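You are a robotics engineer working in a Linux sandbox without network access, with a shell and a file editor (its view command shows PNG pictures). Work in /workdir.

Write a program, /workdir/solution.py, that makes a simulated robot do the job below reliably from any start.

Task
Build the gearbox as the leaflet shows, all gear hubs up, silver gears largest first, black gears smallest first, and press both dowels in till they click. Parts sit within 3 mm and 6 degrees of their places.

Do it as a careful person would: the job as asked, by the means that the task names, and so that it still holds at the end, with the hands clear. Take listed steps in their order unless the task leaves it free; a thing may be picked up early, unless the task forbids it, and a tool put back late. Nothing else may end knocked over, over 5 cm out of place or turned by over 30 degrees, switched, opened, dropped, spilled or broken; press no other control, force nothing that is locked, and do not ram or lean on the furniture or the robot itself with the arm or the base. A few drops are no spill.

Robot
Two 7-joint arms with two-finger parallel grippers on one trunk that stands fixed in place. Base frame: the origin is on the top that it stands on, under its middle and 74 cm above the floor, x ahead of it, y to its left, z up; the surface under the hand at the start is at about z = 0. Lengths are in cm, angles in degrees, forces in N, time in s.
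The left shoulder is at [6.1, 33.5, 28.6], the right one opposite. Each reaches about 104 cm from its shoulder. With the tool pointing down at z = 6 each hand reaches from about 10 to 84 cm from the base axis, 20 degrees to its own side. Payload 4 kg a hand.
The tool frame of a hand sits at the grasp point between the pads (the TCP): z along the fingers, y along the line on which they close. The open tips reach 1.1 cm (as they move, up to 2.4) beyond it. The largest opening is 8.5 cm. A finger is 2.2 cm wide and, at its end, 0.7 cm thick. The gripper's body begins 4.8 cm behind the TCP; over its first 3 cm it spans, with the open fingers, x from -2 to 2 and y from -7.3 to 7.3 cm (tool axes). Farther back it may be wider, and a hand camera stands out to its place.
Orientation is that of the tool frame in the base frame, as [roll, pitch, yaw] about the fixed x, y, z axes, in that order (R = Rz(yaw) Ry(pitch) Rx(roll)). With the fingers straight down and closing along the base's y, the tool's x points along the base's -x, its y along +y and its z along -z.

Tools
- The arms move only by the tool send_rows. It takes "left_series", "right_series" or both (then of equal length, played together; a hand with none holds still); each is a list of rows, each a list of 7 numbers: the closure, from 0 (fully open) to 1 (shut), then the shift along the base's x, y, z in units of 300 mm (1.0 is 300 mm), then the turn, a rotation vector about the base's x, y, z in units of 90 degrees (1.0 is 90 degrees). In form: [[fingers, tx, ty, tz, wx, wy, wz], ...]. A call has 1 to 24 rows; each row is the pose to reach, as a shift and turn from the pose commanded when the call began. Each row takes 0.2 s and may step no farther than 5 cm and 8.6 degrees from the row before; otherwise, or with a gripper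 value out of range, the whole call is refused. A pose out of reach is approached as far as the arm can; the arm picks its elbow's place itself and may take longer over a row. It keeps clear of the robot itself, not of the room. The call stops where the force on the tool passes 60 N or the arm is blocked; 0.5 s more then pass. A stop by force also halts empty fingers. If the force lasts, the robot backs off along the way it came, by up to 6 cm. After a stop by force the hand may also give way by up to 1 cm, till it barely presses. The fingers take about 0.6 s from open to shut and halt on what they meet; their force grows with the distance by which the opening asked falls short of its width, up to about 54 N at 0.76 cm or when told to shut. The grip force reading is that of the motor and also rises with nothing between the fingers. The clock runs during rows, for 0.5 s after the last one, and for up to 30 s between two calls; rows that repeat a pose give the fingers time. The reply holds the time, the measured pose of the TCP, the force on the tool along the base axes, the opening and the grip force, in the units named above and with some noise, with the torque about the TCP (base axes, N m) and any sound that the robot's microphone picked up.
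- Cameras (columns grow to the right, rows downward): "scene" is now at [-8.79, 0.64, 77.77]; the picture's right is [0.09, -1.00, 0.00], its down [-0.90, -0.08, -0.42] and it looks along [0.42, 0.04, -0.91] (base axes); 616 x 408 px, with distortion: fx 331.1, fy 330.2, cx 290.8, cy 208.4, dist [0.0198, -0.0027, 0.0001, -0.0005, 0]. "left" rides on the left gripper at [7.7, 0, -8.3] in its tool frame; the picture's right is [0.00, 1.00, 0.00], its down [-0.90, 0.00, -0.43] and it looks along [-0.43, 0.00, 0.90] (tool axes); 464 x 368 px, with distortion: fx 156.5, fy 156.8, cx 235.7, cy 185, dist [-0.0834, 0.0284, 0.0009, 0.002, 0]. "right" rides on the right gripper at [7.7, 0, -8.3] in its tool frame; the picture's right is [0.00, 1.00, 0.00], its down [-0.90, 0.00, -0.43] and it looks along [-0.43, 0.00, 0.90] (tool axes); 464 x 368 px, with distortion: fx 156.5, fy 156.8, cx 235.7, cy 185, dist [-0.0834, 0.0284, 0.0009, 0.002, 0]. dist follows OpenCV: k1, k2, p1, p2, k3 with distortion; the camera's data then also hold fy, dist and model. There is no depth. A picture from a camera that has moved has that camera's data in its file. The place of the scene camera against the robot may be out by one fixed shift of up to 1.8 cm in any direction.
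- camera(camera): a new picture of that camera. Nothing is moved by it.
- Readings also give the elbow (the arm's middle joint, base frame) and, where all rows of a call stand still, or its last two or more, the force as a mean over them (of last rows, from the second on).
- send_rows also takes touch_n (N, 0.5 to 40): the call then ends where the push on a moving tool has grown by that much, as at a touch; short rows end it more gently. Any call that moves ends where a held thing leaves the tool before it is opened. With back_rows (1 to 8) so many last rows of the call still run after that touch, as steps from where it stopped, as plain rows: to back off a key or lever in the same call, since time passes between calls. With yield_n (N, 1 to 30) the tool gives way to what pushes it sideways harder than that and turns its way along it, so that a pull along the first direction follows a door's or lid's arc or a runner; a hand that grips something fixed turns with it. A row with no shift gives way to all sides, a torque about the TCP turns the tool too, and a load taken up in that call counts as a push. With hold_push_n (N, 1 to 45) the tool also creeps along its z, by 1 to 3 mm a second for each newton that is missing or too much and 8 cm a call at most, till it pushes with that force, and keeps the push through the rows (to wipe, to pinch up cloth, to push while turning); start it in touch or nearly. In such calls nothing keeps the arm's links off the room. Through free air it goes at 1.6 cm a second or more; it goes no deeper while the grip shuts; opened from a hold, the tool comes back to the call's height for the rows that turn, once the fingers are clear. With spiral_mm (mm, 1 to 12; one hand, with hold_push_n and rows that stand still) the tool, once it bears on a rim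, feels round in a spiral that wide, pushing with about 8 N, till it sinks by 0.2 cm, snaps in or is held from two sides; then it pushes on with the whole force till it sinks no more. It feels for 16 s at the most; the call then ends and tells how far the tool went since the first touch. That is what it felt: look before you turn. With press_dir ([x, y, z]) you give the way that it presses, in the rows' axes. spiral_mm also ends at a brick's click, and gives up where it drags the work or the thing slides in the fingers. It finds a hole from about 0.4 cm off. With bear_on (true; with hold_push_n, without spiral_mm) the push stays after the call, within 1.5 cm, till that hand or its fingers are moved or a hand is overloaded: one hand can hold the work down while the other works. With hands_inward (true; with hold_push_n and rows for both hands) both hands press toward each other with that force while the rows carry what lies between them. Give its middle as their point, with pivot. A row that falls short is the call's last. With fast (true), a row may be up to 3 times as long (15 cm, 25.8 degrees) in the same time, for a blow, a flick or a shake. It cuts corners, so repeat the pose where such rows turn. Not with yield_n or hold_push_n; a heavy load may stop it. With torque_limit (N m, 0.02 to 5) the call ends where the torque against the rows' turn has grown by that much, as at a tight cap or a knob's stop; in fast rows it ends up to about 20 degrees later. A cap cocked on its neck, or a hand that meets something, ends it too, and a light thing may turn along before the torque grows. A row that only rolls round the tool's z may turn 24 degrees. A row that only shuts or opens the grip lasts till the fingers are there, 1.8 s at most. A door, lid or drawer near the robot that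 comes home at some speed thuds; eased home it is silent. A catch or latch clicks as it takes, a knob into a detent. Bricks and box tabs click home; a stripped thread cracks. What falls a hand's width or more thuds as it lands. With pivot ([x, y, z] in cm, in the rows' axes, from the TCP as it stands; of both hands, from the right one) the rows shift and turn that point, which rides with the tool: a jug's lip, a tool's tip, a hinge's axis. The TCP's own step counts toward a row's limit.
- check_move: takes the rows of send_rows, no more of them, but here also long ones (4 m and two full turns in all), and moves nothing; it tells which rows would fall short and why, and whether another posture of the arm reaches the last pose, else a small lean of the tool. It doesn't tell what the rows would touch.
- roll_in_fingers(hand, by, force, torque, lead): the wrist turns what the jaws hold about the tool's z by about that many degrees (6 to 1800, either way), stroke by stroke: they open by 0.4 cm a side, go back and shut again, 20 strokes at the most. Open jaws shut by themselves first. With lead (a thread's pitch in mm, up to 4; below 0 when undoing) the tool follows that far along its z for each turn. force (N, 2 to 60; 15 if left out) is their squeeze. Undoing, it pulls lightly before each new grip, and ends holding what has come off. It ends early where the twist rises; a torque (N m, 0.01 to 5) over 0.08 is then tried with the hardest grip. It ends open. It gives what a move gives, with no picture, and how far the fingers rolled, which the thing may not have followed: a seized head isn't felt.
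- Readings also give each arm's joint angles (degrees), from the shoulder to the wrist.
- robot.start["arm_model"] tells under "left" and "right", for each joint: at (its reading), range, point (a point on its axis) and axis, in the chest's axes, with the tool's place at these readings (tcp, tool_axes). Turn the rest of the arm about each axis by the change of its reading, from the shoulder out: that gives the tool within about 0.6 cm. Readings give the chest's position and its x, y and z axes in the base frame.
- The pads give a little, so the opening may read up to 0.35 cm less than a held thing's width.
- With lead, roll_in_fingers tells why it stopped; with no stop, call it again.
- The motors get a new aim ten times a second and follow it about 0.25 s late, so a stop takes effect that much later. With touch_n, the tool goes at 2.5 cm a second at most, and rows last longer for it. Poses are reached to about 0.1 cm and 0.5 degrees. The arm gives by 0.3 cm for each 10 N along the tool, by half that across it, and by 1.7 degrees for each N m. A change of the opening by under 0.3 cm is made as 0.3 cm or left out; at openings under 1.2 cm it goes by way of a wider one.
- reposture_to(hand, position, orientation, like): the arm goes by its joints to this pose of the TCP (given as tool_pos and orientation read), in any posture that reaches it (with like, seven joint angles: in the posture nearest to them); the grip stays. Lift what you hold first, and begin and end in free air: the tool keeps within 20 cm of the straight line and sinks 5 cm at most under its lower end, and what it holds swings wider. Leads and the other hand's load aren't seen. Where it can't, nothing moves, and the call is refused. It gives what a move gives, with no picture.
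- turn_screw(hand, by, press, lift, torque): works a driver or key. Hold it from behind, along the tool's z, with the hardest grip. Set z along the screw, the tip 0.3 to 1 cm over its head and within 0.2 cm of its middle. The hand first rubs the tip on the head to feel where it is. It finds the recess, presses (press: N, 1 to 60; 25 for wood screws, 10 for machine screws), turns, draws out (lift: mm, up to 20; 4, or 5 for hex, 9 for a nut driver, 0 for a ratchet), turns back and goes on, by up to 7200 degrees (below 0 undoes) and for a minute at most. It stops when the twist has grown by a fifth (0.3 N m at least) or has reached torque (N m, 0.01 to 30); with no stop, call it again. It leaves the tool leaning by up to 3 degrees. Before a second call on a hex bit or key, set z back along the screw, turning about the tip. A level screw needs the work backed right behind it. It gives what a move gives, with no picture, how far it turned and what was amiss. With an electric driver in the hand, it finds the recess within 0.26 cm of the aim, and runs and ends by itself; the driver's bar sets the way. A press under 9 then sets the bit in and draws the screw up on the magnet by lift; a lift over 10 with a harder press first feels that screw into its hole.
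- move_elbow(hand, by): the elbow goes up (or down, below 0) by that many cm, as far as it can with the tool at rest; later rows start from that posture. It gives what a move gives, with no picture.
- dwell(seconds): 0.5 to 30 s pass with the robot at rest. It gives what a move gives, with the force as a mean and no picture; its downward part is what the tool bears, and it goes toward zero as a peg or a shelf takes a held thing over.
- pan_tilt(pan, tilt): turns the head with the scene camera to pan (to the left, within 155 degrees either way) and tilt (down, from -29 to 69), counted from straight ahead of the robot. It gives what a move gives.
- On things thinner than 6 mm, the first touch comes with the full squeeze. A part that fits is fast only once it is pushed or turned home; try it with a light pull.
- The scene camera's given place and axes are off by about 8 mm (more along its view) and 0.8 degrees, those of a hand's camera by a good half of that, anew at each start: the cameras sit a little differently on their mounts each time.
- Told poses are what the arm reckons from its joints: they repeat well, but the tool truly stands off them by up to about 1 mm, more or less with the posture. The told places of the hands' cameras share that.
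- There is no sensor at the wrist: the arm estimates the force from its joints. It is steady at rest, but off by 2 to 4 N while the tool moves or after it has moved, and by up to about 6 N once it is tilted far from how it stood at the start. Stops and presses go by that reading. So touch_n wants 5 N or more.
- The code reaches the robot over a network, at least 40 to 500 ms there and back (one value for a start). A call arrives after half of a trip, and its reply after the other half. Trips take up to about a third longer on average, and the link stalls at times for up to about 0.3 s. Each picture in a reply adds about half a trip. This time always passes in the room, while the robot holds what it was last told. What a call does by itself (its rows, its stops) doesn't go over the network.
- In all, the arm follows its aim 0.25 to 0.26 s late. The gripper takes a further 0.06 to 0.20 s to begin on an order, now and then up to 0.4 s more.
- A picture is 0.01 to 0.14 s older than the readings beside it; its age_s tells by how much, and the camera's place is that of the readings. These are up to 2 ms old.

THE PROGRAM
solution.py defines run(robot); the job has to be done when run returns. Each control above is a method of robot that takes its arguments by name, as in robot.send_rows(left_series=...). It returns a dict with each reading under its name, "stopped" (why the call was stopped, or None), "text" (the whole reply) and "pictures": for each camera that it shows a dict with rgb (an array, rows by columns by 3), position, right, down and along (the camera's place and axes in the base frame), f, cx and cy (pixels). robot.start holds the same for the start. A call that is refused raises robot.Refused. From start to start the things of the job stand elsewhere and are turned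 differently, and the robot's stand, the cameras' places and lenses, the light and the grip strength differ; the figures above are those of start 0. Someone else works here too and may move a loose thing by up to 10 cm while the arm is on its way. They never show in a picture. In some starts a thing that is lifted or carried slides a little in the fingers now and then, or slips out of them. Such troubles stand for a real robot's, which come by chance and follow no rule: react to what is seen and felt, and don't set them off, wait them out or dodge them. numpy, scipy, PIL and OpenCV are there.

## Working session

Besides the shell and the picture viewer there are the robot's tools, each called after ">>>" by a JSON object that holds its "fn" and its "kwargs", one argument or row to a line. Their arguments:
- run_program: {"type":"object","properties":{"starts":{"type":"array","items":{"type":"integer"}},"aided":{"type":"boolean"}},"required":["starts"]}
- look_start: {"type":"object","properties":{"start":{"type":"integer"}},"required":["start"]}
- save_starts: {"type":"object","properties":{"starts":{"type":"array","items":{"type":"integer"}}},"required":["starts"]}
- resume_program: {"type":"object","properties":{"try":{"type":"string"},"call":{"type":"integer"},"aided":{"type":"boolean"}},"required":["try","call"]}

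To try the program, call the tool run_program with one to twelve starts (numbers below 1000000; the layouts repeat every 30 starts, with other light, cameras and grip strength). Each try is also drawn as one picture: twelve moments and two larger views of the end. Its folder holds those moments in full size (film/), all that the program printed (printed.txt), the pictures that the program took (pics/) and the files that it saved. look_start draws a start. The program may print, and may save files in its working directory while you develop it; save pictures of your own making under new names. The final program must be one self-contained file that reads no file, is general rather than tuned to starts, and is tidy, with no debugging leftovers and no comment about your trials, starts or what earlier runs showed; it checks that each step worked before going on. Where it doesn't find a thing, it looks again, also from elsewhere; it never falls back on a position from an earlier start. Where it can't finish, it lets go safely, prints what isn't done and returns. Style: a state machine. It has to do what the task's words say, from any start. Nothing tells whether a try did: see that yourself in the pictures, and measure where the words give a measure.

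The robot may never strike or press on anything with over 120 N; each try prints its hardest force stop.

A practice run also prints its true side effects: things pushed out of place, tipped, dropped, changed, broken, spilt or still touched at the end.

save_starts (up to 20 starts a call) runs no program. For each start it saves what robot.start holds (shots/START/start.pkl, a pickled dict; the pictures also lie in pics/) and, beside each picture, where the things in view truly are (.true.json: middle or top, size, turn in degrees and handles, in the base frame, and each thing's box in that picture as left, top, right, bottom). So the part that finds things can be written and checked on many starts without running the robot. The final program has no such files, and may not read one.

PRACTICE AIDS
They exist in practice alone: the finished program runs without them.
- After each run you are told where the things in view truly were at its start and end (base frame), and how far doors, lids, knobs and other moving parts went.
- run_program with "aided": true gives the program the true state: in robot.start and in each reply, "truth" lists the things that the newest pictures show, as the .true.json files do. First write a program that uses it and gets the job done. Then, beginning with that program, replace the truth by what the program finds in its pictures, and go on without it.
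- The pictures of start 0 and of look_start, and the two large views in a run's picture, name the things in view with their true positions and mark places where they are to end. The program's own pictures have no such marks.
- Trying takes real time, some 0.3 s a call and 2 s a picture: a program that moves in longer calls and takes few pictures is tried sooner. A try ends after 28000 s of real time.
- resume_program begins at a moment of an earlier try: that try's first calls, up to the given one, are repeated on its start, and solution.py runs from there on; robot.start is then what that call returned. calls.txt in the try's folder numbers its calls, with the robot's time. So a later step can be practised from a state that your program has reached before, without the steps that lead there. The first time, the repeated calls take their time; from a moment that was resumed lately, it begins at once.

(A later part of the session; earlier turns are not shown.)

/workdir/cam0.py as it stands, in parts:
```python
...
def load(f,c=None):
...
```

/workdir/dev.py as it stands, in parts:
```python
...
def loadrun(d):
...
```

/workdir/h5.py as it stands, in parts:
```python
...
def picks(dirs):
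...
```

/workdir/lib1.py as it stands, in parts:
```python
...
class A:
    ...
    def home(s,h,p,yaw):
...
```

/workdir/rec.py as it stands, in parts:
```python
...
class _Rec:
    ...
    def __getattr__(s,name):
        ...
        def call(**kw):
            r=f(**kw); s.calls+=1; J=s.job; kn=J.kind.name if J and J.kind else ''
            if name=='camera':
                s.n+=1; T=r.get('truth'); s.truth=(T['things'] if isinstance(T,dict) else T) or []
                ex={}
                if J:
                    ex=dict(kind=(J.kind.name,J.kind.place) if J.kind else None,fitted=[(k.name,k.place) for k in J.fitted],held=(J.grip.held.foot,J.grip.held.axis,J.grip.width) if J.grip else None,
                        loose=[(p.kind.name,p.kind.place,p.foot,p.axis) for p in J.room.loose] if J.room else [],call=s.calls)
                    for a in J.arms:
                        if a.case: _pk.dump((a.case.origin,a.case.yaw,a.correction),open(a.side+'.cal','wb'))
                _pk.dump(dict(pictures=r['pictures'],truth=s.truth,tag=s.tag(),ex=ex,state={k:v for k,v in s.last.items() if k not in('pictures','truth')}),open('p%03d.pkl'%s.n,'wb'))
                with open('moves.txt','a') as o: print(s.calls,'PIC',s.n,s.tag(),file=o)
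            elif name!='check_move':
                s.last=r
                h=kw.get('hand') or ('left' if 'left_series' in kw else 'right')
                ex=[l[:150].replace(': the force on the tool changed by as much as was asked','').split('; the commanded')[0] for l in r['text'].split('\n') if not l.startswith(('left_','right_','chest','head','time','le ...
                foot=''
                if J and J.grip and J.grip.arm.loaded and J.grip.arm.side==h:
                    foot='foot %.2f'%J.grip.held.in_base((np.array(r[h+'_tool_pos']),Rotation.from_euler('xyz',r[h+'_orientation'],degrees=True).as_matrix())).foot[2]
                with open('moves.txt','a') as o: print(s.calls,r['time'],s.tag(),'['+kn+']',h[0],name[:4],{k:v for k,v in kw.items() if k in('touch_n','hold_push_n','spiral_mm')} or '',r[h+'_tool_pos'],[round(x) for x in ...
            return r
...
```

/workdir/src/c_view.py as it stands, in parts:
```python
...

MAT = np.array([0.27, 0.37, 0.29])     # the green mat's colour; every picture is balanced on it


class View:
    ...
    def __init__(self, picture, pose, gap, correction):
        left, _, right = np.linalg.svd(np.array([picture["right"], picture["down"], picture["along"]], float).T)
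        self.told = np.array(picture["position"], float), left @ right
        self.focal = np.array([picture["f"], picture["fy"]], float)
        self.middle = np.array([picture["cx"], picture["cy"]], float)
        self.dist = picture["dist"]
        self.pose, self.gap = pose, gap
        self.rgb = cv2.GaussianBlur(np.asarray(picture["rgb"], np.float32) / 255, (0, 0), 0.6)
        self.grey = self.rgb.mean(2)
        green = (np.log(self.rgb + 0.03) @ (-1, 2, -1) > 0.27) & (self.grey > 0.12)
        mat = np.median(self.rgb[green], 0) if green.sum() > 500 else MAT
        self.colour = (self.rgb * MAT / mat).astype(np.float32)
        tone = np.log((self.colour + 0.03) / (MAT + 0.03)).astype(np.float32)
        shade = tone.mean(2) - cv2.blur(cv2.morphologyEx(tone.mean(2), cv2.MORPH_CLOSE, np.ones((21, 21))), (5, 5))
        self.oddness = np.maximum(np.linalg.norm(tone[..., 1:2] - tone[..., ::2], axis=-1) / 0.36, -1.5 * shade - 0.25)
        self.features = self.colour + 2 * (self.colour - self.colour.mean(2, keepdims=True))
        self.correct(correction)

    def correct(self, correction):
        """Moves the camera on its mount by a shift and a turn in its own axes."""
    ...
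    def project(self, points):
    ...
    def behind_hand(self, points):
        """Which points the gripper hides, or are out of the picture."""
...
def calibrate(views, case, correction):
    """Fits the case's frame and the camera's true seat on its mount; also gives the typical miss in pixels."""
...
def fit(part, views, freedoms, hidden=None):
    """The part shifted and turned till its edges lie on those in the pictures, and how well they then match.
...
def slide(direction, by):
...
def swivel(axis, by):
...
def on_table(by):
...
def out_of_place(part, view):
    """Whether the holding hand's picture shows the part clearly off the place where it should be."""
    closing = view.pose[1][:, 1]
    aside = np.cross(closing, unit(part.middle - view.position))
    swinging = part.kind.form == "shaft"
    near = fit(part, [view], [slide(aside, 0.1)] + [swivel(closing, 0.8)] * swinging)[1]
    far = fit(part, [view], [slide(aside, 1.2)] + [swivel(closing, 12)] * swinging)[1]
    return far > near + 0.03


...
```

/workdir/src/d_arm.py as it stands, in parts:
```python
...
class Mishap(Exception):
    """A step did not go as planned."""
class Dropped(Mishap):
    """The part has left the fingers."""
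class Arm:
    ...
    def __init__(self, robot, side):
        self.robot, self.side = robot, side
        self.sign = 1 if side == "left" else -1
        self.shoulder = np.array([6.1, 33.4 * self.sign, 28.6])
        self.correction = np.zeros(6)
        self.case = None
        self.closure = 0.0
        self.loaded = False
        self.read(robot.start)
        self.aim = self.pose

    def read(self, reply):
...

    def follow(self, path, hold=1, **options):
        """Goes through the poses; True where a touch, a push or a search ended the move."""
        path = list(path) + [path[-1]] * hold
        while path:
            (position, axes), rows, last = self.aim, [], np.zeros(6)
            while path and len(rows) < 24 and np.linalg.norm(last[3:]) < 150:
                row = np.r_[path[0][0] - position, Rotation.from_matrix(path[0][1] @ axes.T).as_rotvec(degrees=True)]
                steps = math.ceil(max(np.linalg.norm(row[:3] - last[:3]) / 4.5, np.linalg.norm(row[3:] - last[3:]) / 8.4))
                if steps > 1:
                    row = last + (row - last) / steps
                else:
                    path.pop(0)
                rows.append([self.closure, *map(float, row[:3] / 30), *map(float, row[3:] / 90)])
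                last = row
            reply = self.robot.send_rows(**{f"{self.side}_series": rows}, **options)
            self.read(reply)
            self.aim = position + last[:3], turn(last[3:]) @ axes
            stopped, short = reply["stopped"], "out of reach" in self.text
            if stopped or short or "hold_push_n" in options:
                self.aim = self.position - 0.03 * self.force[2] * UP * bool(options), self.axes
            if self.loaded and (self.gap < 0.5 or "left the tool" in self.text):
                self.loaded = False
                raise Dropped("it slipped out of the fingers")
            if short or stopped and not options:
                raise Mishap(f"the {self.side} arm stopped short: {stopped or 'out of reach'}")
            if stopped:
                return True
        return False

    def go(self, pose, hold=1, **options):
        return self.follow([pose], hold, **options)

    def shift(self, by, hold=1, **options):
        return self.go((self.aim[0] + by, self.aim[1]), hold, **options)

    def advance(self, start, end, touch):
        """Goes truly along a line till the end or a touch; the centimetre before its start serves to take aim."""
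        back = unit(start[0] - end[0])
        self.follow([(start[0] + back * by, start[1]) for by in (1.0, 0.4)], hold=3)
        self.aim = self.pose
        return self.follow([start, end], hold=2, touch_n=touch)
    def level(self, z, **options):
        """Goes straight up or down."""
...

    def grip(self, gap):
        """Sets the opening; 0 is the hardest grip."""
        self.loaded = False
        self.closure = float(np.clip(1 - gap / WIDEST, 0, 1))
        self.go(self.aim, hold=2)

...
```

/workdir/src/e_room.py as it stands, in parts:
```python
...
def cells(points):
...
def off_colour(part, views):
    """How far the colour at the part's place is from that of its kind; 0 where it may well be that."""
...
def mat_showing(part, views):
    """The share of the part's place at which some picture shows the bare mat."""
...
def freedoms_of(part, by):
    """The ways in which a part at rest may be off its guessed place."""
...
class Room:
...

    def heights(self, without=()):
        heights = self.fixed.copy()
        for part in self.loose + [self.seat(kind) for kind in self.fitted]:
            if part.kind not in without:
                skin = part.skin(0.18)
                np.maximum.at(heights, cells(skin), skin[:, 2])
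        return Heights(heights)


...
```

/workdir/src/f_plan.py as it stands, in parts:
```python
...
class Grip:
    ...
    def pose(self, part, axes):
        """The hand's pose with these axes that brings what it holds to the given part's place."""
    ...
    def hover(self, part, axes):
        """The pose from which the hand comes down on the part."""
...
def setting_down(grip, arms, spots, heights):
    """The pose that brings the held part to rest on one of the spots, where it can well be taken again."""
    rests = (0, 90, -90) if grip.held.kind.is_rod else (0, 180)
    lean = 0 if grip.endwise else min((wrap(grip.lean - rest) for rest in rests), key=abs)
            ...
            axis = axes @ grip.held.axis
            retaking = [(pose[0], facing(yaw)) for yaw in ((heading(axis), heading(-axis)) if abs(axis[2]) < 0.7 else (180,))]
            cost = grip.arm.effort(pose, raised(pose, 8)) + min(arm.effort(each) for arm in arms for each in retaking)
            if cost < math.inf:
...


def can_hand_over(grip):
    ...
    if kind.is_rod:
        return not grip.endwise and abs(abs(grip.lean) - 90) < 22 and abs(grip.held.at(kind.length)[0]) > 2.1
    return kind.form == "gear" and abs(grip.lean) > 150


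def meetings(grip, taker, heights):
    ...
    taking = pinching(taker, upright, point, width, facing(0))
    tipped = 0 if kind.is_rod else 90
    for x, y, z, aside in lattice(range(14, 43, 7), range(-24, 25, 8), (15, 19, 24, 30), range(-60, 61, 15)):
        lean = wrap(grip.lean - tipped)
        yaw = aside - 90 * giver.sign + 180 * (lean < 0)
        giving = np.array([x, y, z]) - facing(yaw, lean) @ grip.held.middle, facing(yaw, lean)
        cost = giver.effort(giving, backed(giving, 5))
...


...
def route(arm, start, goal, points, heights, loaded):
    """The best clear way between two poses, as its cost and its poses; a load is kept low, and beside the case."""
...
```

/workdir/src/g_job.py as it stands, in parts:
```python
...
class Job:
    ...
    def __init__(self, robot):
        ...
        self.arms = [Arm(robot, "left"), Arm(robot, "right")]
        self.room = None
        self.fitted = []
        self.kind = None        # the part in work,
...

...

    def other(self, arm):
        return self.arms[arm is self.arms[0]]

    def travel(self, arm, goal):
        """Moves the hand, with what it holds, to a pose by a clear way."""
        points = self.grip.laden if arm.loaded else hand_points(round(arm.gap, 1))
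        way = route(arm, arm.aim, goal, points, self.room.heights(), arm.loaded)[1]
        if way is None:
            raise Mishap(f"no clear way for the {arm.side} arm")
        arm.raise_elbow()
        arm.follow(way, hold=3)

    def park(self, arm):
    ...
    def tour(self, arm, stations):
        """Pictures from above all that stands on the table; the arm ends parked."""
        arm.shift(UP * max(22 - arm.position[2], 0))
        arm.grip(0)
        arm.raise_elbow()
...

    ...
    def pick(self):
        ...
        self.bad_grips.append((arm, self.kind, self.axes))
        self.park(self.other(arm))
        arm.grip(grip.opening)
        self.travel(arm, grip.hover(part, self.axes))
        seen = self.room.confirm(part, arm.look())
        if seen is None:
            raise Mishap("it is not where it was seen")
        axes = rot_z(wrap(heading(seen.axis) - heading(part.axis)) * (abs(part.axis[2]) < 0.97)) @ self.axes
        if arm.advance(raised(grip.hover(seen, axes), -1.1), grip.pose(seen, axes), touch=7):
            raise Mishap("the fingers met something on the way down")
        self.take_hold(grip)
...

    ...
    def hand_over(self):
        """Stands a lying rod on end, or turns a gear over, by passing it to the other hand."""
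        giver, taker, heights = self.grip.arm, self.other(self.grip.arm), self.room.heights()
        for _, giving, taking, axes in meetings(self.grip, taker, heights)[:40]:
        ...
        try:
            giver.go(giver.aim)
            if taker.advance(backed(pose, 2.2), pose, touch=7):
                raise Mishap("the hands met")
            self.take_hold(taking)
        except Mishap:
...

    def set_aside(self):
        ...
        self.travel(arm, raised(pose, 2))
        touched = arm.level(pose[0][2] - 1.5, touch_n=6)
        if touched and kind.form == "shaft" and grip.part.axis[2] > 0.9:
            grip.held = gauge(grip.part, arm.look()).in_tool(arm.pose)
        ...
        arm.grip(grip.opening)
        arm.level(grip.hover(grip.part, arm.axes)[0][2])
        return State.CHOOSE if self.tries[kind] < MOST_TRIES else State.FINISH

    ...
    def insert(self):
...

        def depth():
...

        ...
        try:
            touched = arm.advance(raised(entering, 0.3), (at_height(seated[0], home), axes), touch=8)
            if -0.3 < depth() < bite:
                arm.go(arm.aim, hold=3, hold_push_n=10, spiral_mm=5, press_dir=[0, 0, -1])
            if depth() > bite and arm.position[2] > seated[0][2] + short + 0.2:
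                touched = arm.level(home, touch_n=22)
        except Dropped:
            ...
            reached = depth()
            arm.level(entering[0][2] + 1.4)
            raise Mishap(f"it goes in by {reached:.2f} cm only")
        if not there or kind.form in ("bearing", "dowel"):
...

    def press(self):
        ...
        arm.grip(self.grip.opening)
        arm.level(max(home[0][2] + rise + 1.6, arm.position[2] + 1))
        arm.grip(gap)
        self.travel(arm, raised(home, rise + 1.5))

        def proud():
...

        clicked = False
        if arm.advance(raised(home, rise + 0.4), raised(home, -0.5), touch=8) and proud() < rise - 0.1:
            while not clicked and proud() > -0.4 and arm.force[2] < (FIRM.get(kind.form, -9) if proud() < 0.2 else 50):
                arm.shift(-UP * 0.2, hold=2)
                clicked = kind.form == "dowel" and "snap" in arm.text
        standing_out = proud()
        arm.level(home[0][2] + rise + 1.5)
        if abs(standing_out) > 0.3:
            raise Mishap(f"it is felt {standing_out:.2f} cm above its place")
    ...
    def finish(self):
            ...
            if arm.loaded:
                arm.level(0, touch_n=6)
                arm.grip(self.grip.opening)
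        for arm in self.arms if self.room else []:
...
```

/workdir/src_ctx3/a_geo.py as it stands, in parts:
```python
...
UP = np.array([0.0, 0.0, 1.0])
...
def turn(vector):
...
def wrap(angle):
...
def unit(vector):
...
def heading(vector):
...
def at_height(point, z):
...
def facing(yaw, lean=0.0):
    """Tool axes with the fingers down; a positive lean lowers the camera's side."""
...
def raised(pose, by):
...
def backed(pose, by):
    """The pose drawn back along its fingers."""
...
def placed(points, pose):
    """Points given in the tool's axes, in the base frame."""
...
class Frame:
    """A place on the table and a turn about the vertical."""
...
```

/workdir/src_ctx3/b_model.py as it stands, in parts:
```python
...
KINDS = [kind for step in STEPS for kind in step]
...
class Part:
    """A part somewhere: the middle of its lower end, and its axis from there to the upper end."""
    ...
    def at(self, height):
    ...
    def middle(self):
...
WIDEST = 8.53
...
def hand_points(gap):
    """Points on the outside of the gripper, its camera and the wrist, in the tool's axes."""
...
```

View /workdir/v/a.png

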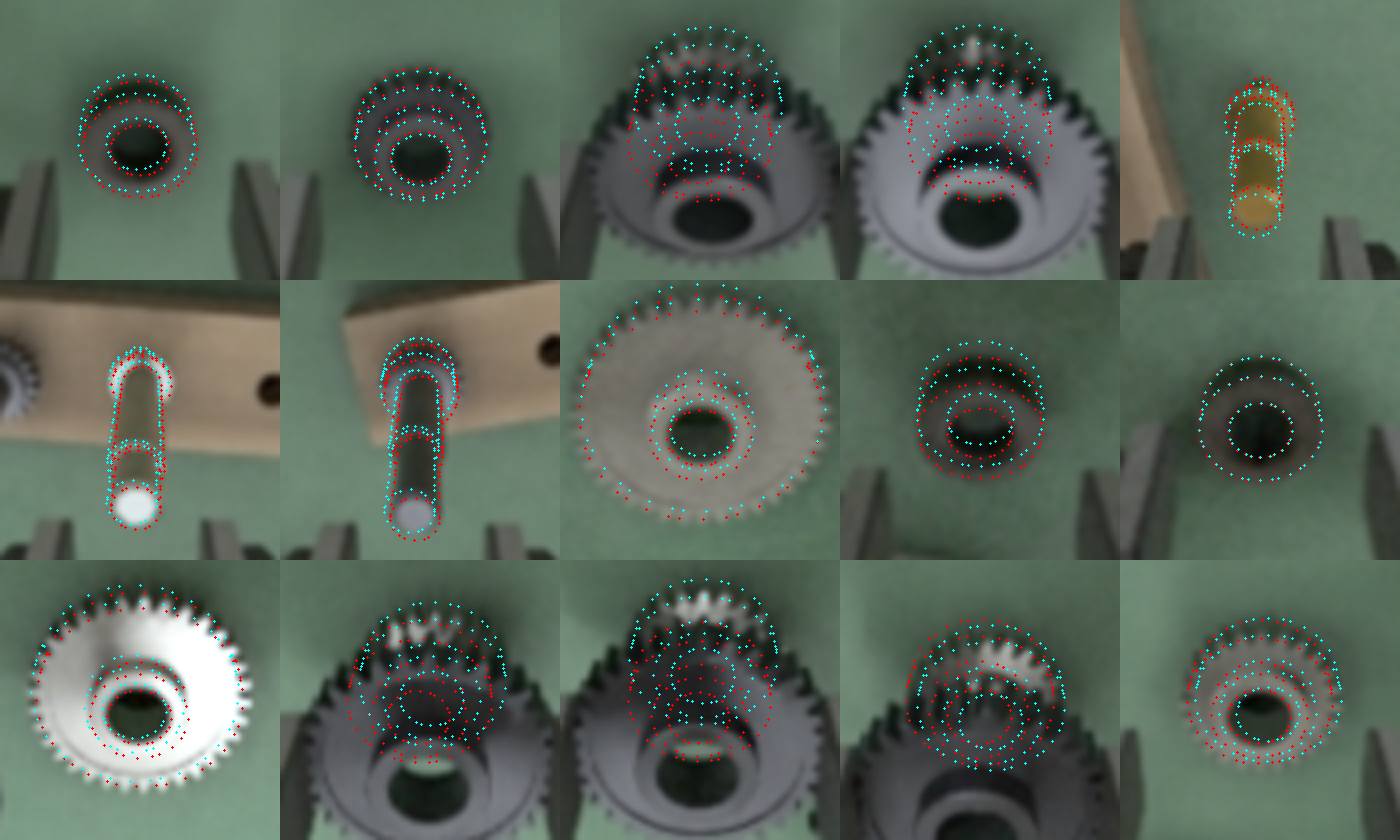

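```bash
cd /workdir; cat > h6.py <<'E'
from h3 import *
def truthparts(v):
    for t in v.truth:
        k=next((k for k in KINDS if k.name==t['name']),None)
        if k and t['tilt']<2 and not k.is_rod:
            yield Part(k,np.array([*t['centre'][:2],t['foot_top_z'][0]]),UP)
if __name__=='__main__':
  V,case=loadrun(sys.argv[1]); print([ (s,pickle.load(open(f'{sys.argv[1]}/{s}.cal','rb'))) for s in('left','right')])
  for n in sys.argv[2:]:
    v=V[int(n)-1]; r=pickle.load(open(v.file,'rb'))['pictures'][v.side]
    print(n,v.side,v.pose[0],'cam in tool',(v.told[0]-v.pose[0])@v.pose[1],r.get('age_s'),v.state[v.side+'_joint angles'])
    for p in truthparts(v):
        if not v.behind_hand(p.middle[None])[0] and np.linalg.norm(p.middle-v.position)<32:
            q,s=fit(p,[v],on_table(.6)); print('   ',p.kind.name,v.project(p.middle).round(),'px err',v.project(q.middle)-v.project(p.middle),'d %.0f s %.2f'%(np.linalg.norm(p.middle-v.position),s))
E
python h6.py runs/023_start61 37 39 41 45 100
```

```text
[('left', (array([33.46, -7.76,  0.  ]), np.float64(-0.03767495479948218), array([-0.24,  0.2 ,  0.25, -0.19, -0.17, -0.35]))), ('right', (array([33.39, -7.9 ,  0.  ]), np.float64(-0.04411531508235052), array([ 0.29,  0.02, -0.08,  0.25,  0.03, -0.11])))]
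37 left [56.45 28.06  5.25] cam in tool [ 7.69 -0.1  -8.27] 0.016 [21.6, 45.6, 26.4, 93.4, -25.4, 47.2, -89.6]
    largest silver gear [241. 198.] px err [-0.8   2.44] d 15 s 0.36
    large silver gear [ 68. 217.] px err [-0.64  1.06] d 24 s 0.46
    medium black gear [161. 104.] px err [-2.25  0.99] d 14 s 0.40
39 left [ 16.4  -33.12   5.22] cam in tool [ 7.59 -0.05 -8.29] 0.03 [74.0, 63.2, -4.0, 49.7, -9.0, 67.2, -87.3]
    kick ratchet [238. 187.] px err [-0.24  3.41] d 14 s 0.29
41 left [ 22.   -24.04   5.02] cam in tool [ 7.78  0.03 -8.29] 0.043 [60.0, 56.7, -29.5, 71.6, 28.7, 58.8, 41.9]
    kick ratchet [236. 201.] px err [-0.16  0.13] d 15 s 0.27
45 right [39.25 20.7   5.38] cam in tool [ 7.58  0.09 -8.32] 0.027 [60.0, 57.5, 4.3, 60.6, -4.1, 62.2, -55.7]
    large silver gear [230. 198.] px err [1.3  1.55] d 15 s 0.59
    small silver gear [254. 272.] px err [0.15 0.22] d 23 s 0.67
    medium black gear [49. 89.] px err [3.5 3.6] d 19 s 0.34
100 right [ 33.13 -24.16   5.19] cam in tool [ 7.61  0.06 -8.27] 0.048 [13.4, 32.3, -5.0, 124.1, 3.1, 35.8, -5.5]
    kick pinion [ 52. 213.] px err [4.17 0.75] d 16 s 0.29
    kick ratchet [ 26. 231.] px err [1.99 1.6 ] d 15 s 0.39
    sealed bearing [ 42. 230.] px err [10.09  3.89] d 31 s 0.17
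    sealed bearing [231. 191.] px err [0.88 1.46] d 15 s 0.63
```

```bash
cd /workdir; python - <<'E'
from dev import *
np.set_printoptions(precision=3)
V,case=loadrun('runs/023_start61')
r=pickle.load(open(V[38].file,'rb')); p=r['pictures']['left']; print({k:v for k,v in p.items() if k!='rgb'}); print(r['state']['left_tool_pos'],r['state']['left_orientation'])
for side in('left','right'):
    A=[]
    for v in V:
        if v.side==side:
            A.append(np.r_[(v.told[0]-v.pose[0])@v.pose[1],Rotation.from_matrix(v.pose[1].T@v.told[1]).as_rotvec(degrees=True)])
    A=np.array(A); print(side,A.mean(0),A.std(0)); print((A-A.mean(0))[10:24])
E
```

```text
{'position': array([ 25.21, -30.71,  11.77]), 'right': array([ 0.257, -0.966,  0.003]), 'down': array([-0.768, -0.203,  0.608]), 'along': array([-0.587, -0.159, -0.794]), 'f': 156.5, 'cx': 235.7, 'cy': 185.0, 'fy': 156.8, 'dist': array([-0.083,  0.028,  0.001,  0.002,  0.   ]), 'model': 'radial', 'age_s': 0.03}
[16.4, -33.12, 5.22] [179.9, 11.9, 14.9]
left [  7.657   0.029  -8.272 -19.992 -19.984  88.423] [0.065 0.068 0.023 0.05  0.055 0.038]
[[-0.02   0.     0.06   0.039 -0.06   0.039]
 [-0.073 -0.062  0.009 -0.033 -0.108  0.026]
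 [ 0.013 -0.136  0.014  0.082 -0.105 -0.004]
 [ 0.104  0.035 -0.001  0.082  0.007  0.023]
 [ 0.039  0.05  -0.034 -0.03   0.114 -0.007]
 [ 0.037 -0.133 -0.001  0.014 -0.045 -0.027]
 [ 0.007  0.064  0.033 -0.007  0.006 -0.01 ]
 [-0.07  -0.078 -0.02  -0.064  0.012 -0.013]
 [ 0.106  0.038 -0.026  0.081  0.071 -0.032]
 [ 0.122 -0.001 -0.014  0.022  0.062 -0.055]
 [ 0.054  0.089 -0.004  0.06   0.011  0.029]
 [ 0.082  0.081 -0.004  0.044  0.036 -0.047]
 [ 0.045  0.057  0.015 -0.047  0.063  0.042]
 [ 0.048  0.1   -0.047  0.068  0.015  0.002]]
right [  7.623   0.02   -8.305 -20.018 -20.016  88.415] [0.05  0.075 0.018 0.042 0.054 0.033]
[[-0.001  0.066  0.018 -0.015 -0.002  0.03 ]
 [ 0.023  0.101 -0.025 -0.019 -0.003 -0.005]
 [ 0.093  0.088 -0.029  0.077  0.005  0.067]
 [ 0.144  0.052  0.029  0.038  0.117 -0.003]
 [-0.043  0.08   0.015 -0.043 -0.03   0.042]
 [-0.021  0.049  0.012 -0.04   0.012  0.032]
 [-0.076 -0.015 -0.012 -0.042 -0.008  0.017]
 [-0.044  0.052 -0.019 -0.04  -0.002  0.013]
 [-0.005  0.073  0.011 -0.046  0.067  0.057]
 [ 0.027  0.079  0.009 -0.067  0.016 -0.015]
 [-0.054 -0.045 -0.012  0.039 -0.064  0.004]
 [ 0.118 -0.088  0.009  0.117  0.022 -0.048]
 [-0.027 -0.093  0.032 -0.004 -0.088  0.006]
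 [-0.047  0.069 -0.018 -0.035  0.007 -0.007]]
```

```bash
cd /workdir; python - <<'E'
from dev import *
np.set_printoptions(precision=3)
for d in ('023_start61','023_start60'):
  V,case=loadrun('runs/'+d)
  for side in('left','right'):
    W=[v for v in V if v.side==side]
    M=np.concatenate([np.c_[v.pose[1],np.eye(3)] for v in W]); b=np.concatenate([v.told[0]-v.pose[0] for v in W])
    x=np.linalg.lstsq(M,b,rcond=None)[0]; res=(b-M@x).reshape(-1,3); print(d,side,x,res.std(0))
    P=np.array([np.r_[v.told[0]/50,1] for v in W]); y=np.linalg.lstsq(P,res,rcond=None)[0]; print('   lin',y.T.ravel(),(res-P@y).std(0))
    # repeats of the same station
    D=[np.abs(res[i]-res[j]) for i in range(len(W)) for j in range(i) if np.linalg.norm(W[i].position-W[j].position)<.4]
    print('   repeat',len(D),np.mean(D,0) if D else '')
E
```

```text
023_start61 left [ 7.686  0.002 -8.3   -0.1   -0.024 -0.021] [0.015 0.016 0.017]
   lin [ 0.001  0.001 -0.007  0.003  0.007 -0.005 -0.017  0.005 -0.018 -0.    -0.011  0.017] [0.015 0.016 0.016]
   repeat 72 [0.02  0.02  0.019]
023_start61 right [ 7.685  0.001 -8.297 -0.083 -0.07   0.012] [0.017 0.017 0.017]
   lin [-0.005 -0.001  0.01  -0.001 -0.016  0.001 -0.011  0.017 -0.014  0.005  0.023  0.   ] [0.017 0.017 0.016]
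   repeat 75 [0.019 0.018 0.018]
023_start60 left [ 7.687  0.002 -8.306 -0.067  0.036 -0.02 ] [0.017 0.018 0.022]
   lin [-0.012  0.006 -0.     0.007  0.002 -0.004  0.002 -0.002  0.018  0.005 -0.02  -0.004] [0.016 0.018 0.021]
   repeat 49 [0.016 0.017 0.025]
023_start60 right [ 7.685 -0.    -8.312 -0.084  0.008 -0.003] [0.018 0.018 0.019]
   lin [ 0.001 -0.005 -0.03   0.013  0.008 -0.006  0.001 -0.008 -0.024  0.003 -0.018  0.026] [0.017 0.017 0.018]
   repeat 42 [0.024 0.017 0.015]
```

```bash
cd /workdir; python - <<'E'
from dev import *
A=[]
for s in range(30):
    S=pickle.load(open(f'shots/{s}/start.pkl','rb'))
    for h in('left','right'):
        R=Rotation.from_euler('xyz',S[h+'_orientation'],degrees=True).as_matrix(); A.append((S['pictures'][h]['position']-np.array(S[h+'_tool_pos']))@R)
print(np.mean(A,0),np.std(A,0))
E
python - <<'E'
def sub(f,a,b):
    s=open(f).read(); assert s.count(a)==1,(f,a,s.count(a)); open(f,'w').write(s.replace(a,b))
f='/workdir/src/c_view.py'
sub(f,'''self.told = np.array(picture["position"], float), left @ right''','''self.told = placed(MOUNT, pose), left @ right''')
sub(f,'''MAT = np.array([0.27, 0.37, 0.29])     # the green mat's colour; every picture is balanced on it
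''','''MAT = np.array([0.27, 0.37, 0.29])      # the green mat's colour; every picture is balanced on it
MOUNT = np.array([7.7, 0, -8.3])        # about where a hand's camera rides, in the tool's axes
''')
E
cat >> dev.py <<'E'
def recal(d):
    V,case=loadrun(d)
    for side in('left','right'):
        W=[v for v in V if v.side==side and 'set_up' in v.tag]; o,y,c=pickle.load(open(f'{d}/{side}.cal','rb')); fr=Frame(o,y)
        for v in W: v.correct(c)
        for _ in range(2): fr,c,miss=calibrate(W,fr,c)
        pickle.dump((fr.origin,fr.yaw,c),open(f'{d}/{side}.cal','wb')); print(d[-7:],side,fr.origin[:2],'%.2f'%fr.yaw,c,'miss %.2f'%miss)
E
python - <<'E'
from h5 import *
for d in('runs/023_start60','runs/023_start61'):
    recal(d); R=[]
    for v,p,t in picks([d]):
        q,s=fit(p,[v],freedoms_of(p,1.0)); A=facing(heading(-v.pose[1][:,0]))
        if t is None or off_colour(q,[v])>.3 and p.kind.form!='dowel' or mat_showing(q,[v])>.5: continue
        e=np.array(t['centre'])-q.middle; R.append((v.side[0],p.kind.name[:12],e[:2],(e@A)[:2]))
    for side in 'lr':
        print(side,' '.join('%s(%.2f,%.2f|%.2f)'%(n[:7],*e,a[0]) for s,n,e,a in R if s==side))
E
```

```text
[ 7.7  -0.02 -8.29] [0.06 0.07 0.04]
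start60 left [33.56 -2.84] -0.02 [ 0.15 -0.19  0.01 -0.38 -0.41  0.48] miss 0.12
start60 right [33.51 -2.79] -0.02 [-0.4  -0.31 -0.86  0.25 -0.54  0.04] miss 0.12
l short k(-0.02,0.05|0.01) largest(-0.04,0.03|-0.05) large s(-0.02,-0.04|-0.01) medium (-0.08,0.01|-0.08) large b(0.01,-0.13|-0.06) small s(0.02,-0.06|0.03) small s(-0.07,0.01|-0.06) small s(-0.03,0.08|-0.06) sealed (-0.04,-0.07|-0.04) hollow (-0.05,0.03|-0.06) hollow (-0.09,-0.02|0.07) hollow (-0.14,0.03|0.08) hollow (-0.13,0.00|0.09) hollow (-0.08,0.07|0.01)
r black m(-0.05,0.01|-0.05) kick ra(0.01,-0.12|0.12) small b(0.04,0.01|-0.04) medium (-0.04,0.06|-0.02) sealed (-0.01,-0.02|-0.01)
start61 left [33.58 -7.74] 0.04 [-0.23  0.22  0.27 -0.15 -0.16 -0.42] miss 0.18
start61 right [33.46 -7.82] -0.01 [ 0.25  0.02 -0.09  0.19  0.11 -0.12] miss 0.08
l kick pi(-0.15,0.02|0.06) largest(-0.12,0.26|0.28) kick ra(0.28,0.13|0.30) kick ra(-0.10,-0.05|0.10) medium (-0.02,-0.14|0.14) hollow (-0.09,-0.01|0.05) hollow (-0.09,-0.03|0.05) hollow (-0.25,0.06|0.15) hollow (0.17,0.33|0.36)
r short k(-0.00,0.10|-0.09) silver (0.09,0.01|0.09) black m(0.21,-0.04|0.22) small b(0.08,0.09|-0.02) large s(0.06,0.02|0.06) medium (0.06,0.02|0.06) large b(0.01,-0.02|0.01) small s(0.10,0.02|-0.00) sealed (0.09,0.04|0.10) sealed (0.05,-0.01|0.02) hollow (0.02,0.00|0.02) hollow (0.08,0.05|0.09) hollow (0.05,-0.02|0.05)
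```

```bash
cd /workdir; python - <<'E'
def sub(f,a,b):
    s=open(f).read(); assert s.count(a)==1,(f,a,s.count(a)); open(f,'w').write(s.replace(a,b))
f='src/d_arm.py'
s=open(f).read(); a=s.index("    def follow("); b=s.index("    def grip(")
s=s[:a]+'''    def follow(self, path, hold=1, **options):
        """Goes through the poses; True where a touch or a search ended the move."""
        path = list(path) + [path[-1]] * hold
        while path:
            (position, axes), rows, last = self.aim, [], np.zeros(6)
            while path and len(rows) < 24 and np.linalg.norm(last[3:]) < 150:
                row = np.r_[path[0][0] - position, Rotation.from_matrix(path[0][1] @ axes.T).as_rotvec(degrees=True)]
                steps = math.ceil(max(np.linalg.norm(row[:3] - last[:3]) / 4.5, np.linalg.norm(row[3:] - last[3:]) / 8.4))
                if steps > 1:
                    row = last + (row - last) / steps
                else:
                    path.pop(0)
                rows.append([self.closure, *map(float, row[:3] / 30), *map(float, row[3:] / 90)])
                last = row
            self.aim = position + last[:3], turn(last[3:]) @ axes
            if self.take_in(self.robot.send_rows(**{f"{self.side}_series": rows}, **options), feeling=bool(options)):
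                return True
        return False

    def take_in(self, reply, feeling):
        """Reads the reply to a move, and raises what went wrong in it."""
        self.read(reply)
        stopped, short = reply["stopped"], "out of reach" in self.text
        if short or stopped and "row's line" not in self.text:
            self.other.read(reply)
            self.aim, self.other.aim = self.pose, self.other.pose
        if self.loaded and (self.gap < 0.5 or "left the tool" in self.text):
            self.loaded = False
            raise Dropped("it slipped out of the fingers")
        if short or stopped and (not feeling or "its limit" in stopped):
            raise Mishap(f"the {self.side} arm stopped short: {stopped or 'out of reach'}")
        return bool(stopped)

    def go(self, pose, hold=1):
        self.follow([pose], hold)

    def shift(self, by, hold=1):
        self.go((self.aim[0] + by, self.aim[1]), hold)

    def rise_to(self, z):
        self.shift(UP * max(z - self.aim[0][2], 0))

    def settle(self, path):
        """Goes through poses to rest at the last one, in free air; a miss there means that the aim was misjudged."""
        self.follow(path, hold=3)
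        if np.linalg.norm(self.position - self.aim[0]) > 0.17:
            self.aim = self.position, self.aim[1]
            self.follow(path[-1:], hold=3)

    def feel(self, goal, touch):
        """Goes straight to a position; True where a touch of that force ended the move."""
        start, axes = self.aim
        if not self.follow([(goal, axes)], hold=2, touch_n=touch):
            return False
        way = unit(goal - start)
        self.aim = start + way * ((self.position - start) @ way), axes
        return True

    def feel_down(self, z, touch):
        return self.feel(at_height(self.aim[0], z), touch)

    def feel_round(self):
        """Searches in a spiral till what it holds sinks in."""
        self.follow([self.aim], hold=3, hold_push_n=10, spiral_mm=5, press_dir=[0, 0, -1])
        self.aim = self.pose

'''+s[b:]
s=s.replace("        self.case = None\n","        self.other = self.case = None\n")
open(f,'w').write(s)

f='src/f_plan.py'
sub(f,"abs(abs(grip.lean) - 90) < 22 and abs(grip.held.at(kind.length)[0]) > 2.1","abs(grip.lean - 90) < 22 and grip.held.at(kind.length)[0] < -2.1")
sub(f,'''    tipped = 0 if kind.is_rod else 90
''','''    tipped = 0 if kind.is_rod else 90
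    lean = wrap(grip.lean - tipped)
''')
sub(f,'''(15, 19, 24, 30), range(-60, 61, 15)):
        lean = wrap(grip.lean - tipped)
        yaw = aside - 90 * giver.sign + 180 * (lean < 0)
''','''(15, 19, 24), range(-60, 61, 15)):
        yaw = aside - 90 * giver.sign
''')
sub(f,'''            retaking = [(pose[0], facing(yaw)) for yaw in ((heading(axis), heading(-axis)) if abs(axis[2]) < 0.7 else (180,))]
''','''            ends = [axis] + [-axis] * (grip.held.kind.form == "dowel") if abs(axis[2]) < 0.7 else [(-1, 0)]
            retaking = [(pose[0], facing(heading(end))) for end in ends]
''')
f='src/e_room.py'
sub(f,'''    def heights(self, without=()):
        heights = self.fixed.copy()
''','''    def heights(self, without=(), also=np.zeros((0, 3))):
        """The heights of all things but the kinds named, and of some more points."""
        heights = self.fixed.copy()
        np.maximum.at(heights, cells(also), also[:, 2])
''')
f='src/c_view.py'
sub(f,"[slide(aside, 0.1)] + [swivel(closing, 0.8)]","[slide(aside, 0.2)] + [swivel(closing, 1)]")

f='src/g_job.py'
sub(f,'''        self.room = None
''','''        self.arms[0].other, self.arms[1].other = self.arms[::-1]
        self.room = None
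''')
sub(f,'''    def other(self, arm):
        return self.arms[arm is self.arms[0]]

''','')
s=open(f).read().replace("self.other(arm)","arm.other").replace("self.other(self.grip.arm)","self.grip.arm.other"); open(f,'w').write(s)
sub(f,'''        way = route(arm, arm.aim, goal, points, self.room.heights(), arm.loaded)[1]
''','''        heights = self.room.heights(also=placed(hand_points(WIDEST), arm.other.pose))
        way = route(arm, arm.aim, goal, points, heights, arm.loaded)[1]
''')
sub(f,"        arm.follow(way, hold=3)\n","        arm.settle(way)\n")
sub(f,"        arm.shift(UP * max(22 - arm.position[2], 0))\n","        arm.rise_to(22)\n")
sub(f,'''        if arm.advance(raised(grip.hover(seen, axes), -1.1), grip.pose(seen, axes), touch=7):
''','''        arm.go(raised(grip.hover(seen, axes), -0.5))
        if arm.feel(grip.pose(seen, axes)[0], touch=8):
''')
sub(f,'''            giver.go(giver.aim)
            if taker.advance(backed(pose, 2.2), pose, touch=7):
''','''            giver.go(giver.aim)
            taker.go(backed(pose, 2.5))
            if taker.feel(pose[0], touch=8):
''')
sub(f,'''        touched = arm.level(pose[0][2] - 1.5, touch_n=6)
''','''        touched = arm.feel_down(pose[0][2] - 1.5, touch=8)
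''')
sub(f,"        arm.level(grip.hover(grip.part, arm.axes)[0][2])\n","        arm.rise_to(grip.hover(grip.part, arm.axes)[0][2])\n")
sub(f,'''            touched = arm.advance(raised(entering, 0.3), (at_height(seated[0], home), axes), touch=8)
            if -0.3 < depth() < bite:
                arm.go(arm.aim, hold=3, hold_push_n=10, spiral_mm=5, press_dir=[0, 0, -1])
''','''            touched = arm.feel_down(home, touch=8)
            if -0.3 < depth() < bite:
                arm.feel_round()
''')
sub(f,"touched = arm.level(home, touch_n=22)","touched = arm.feel_down(home, touch=22)")
sub(f,"            arm.level(entering[0][2] + 1.4)\n","            arm.rise_to(entering[0][2] + 1.4)\n")
sub(f,'''        arm.grip(grip.opening)
        self.fitted.append(kind)
''','''        arm.grip(grip.opening)
        arm.rise_to(entering[0][2] + 3)
        self.fitted.append(kind)
''')
sub(f,"        arm.level(max(home[0][2] + rise + 1.6, arm.position[2] + 1))\n","        arm.rise_to(max(home[0][2] + rise + 1.6, arm.position[2] + 2))\n")
sub(f,'''        clicked = False
        if arm.advance(raised(home, rise + 0.4), raised(home, -0.5), touch=8) and proud() < rise - 0.1:
''','''        clicked = False
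        if arm.feel_down(home[0][2] - 0.5, touch=8) and proud() < rise - 0.1:
''')
sub(f,'''                arm.shift(-UP * 0.2, hold=2)
''','''                arm.shift(at_height(0.012 * arm.force, -0.35 if arm.force[2] < 20 else -0.18), hold=2)
''')
sub(f,"        arm.level(home[0][2] + rise + 1.5)\n","        arm.rise_to(home[0][2] + rise + 1.5)\n")
sub(f,"                arm.level(0, touch_n=6)\n","                arm.feel_down(0, touch=8)\n")
sub('rec.py',"if not l.startswith(('left_'","if not l.startswith(('stops so','left_'")
E
cat only_survey.py; ./build.sh only_survey.py
```

```text
Job.choose=lambda self:(print(len(self.room.loose)),State.END)[1]
1535 solution.py
```

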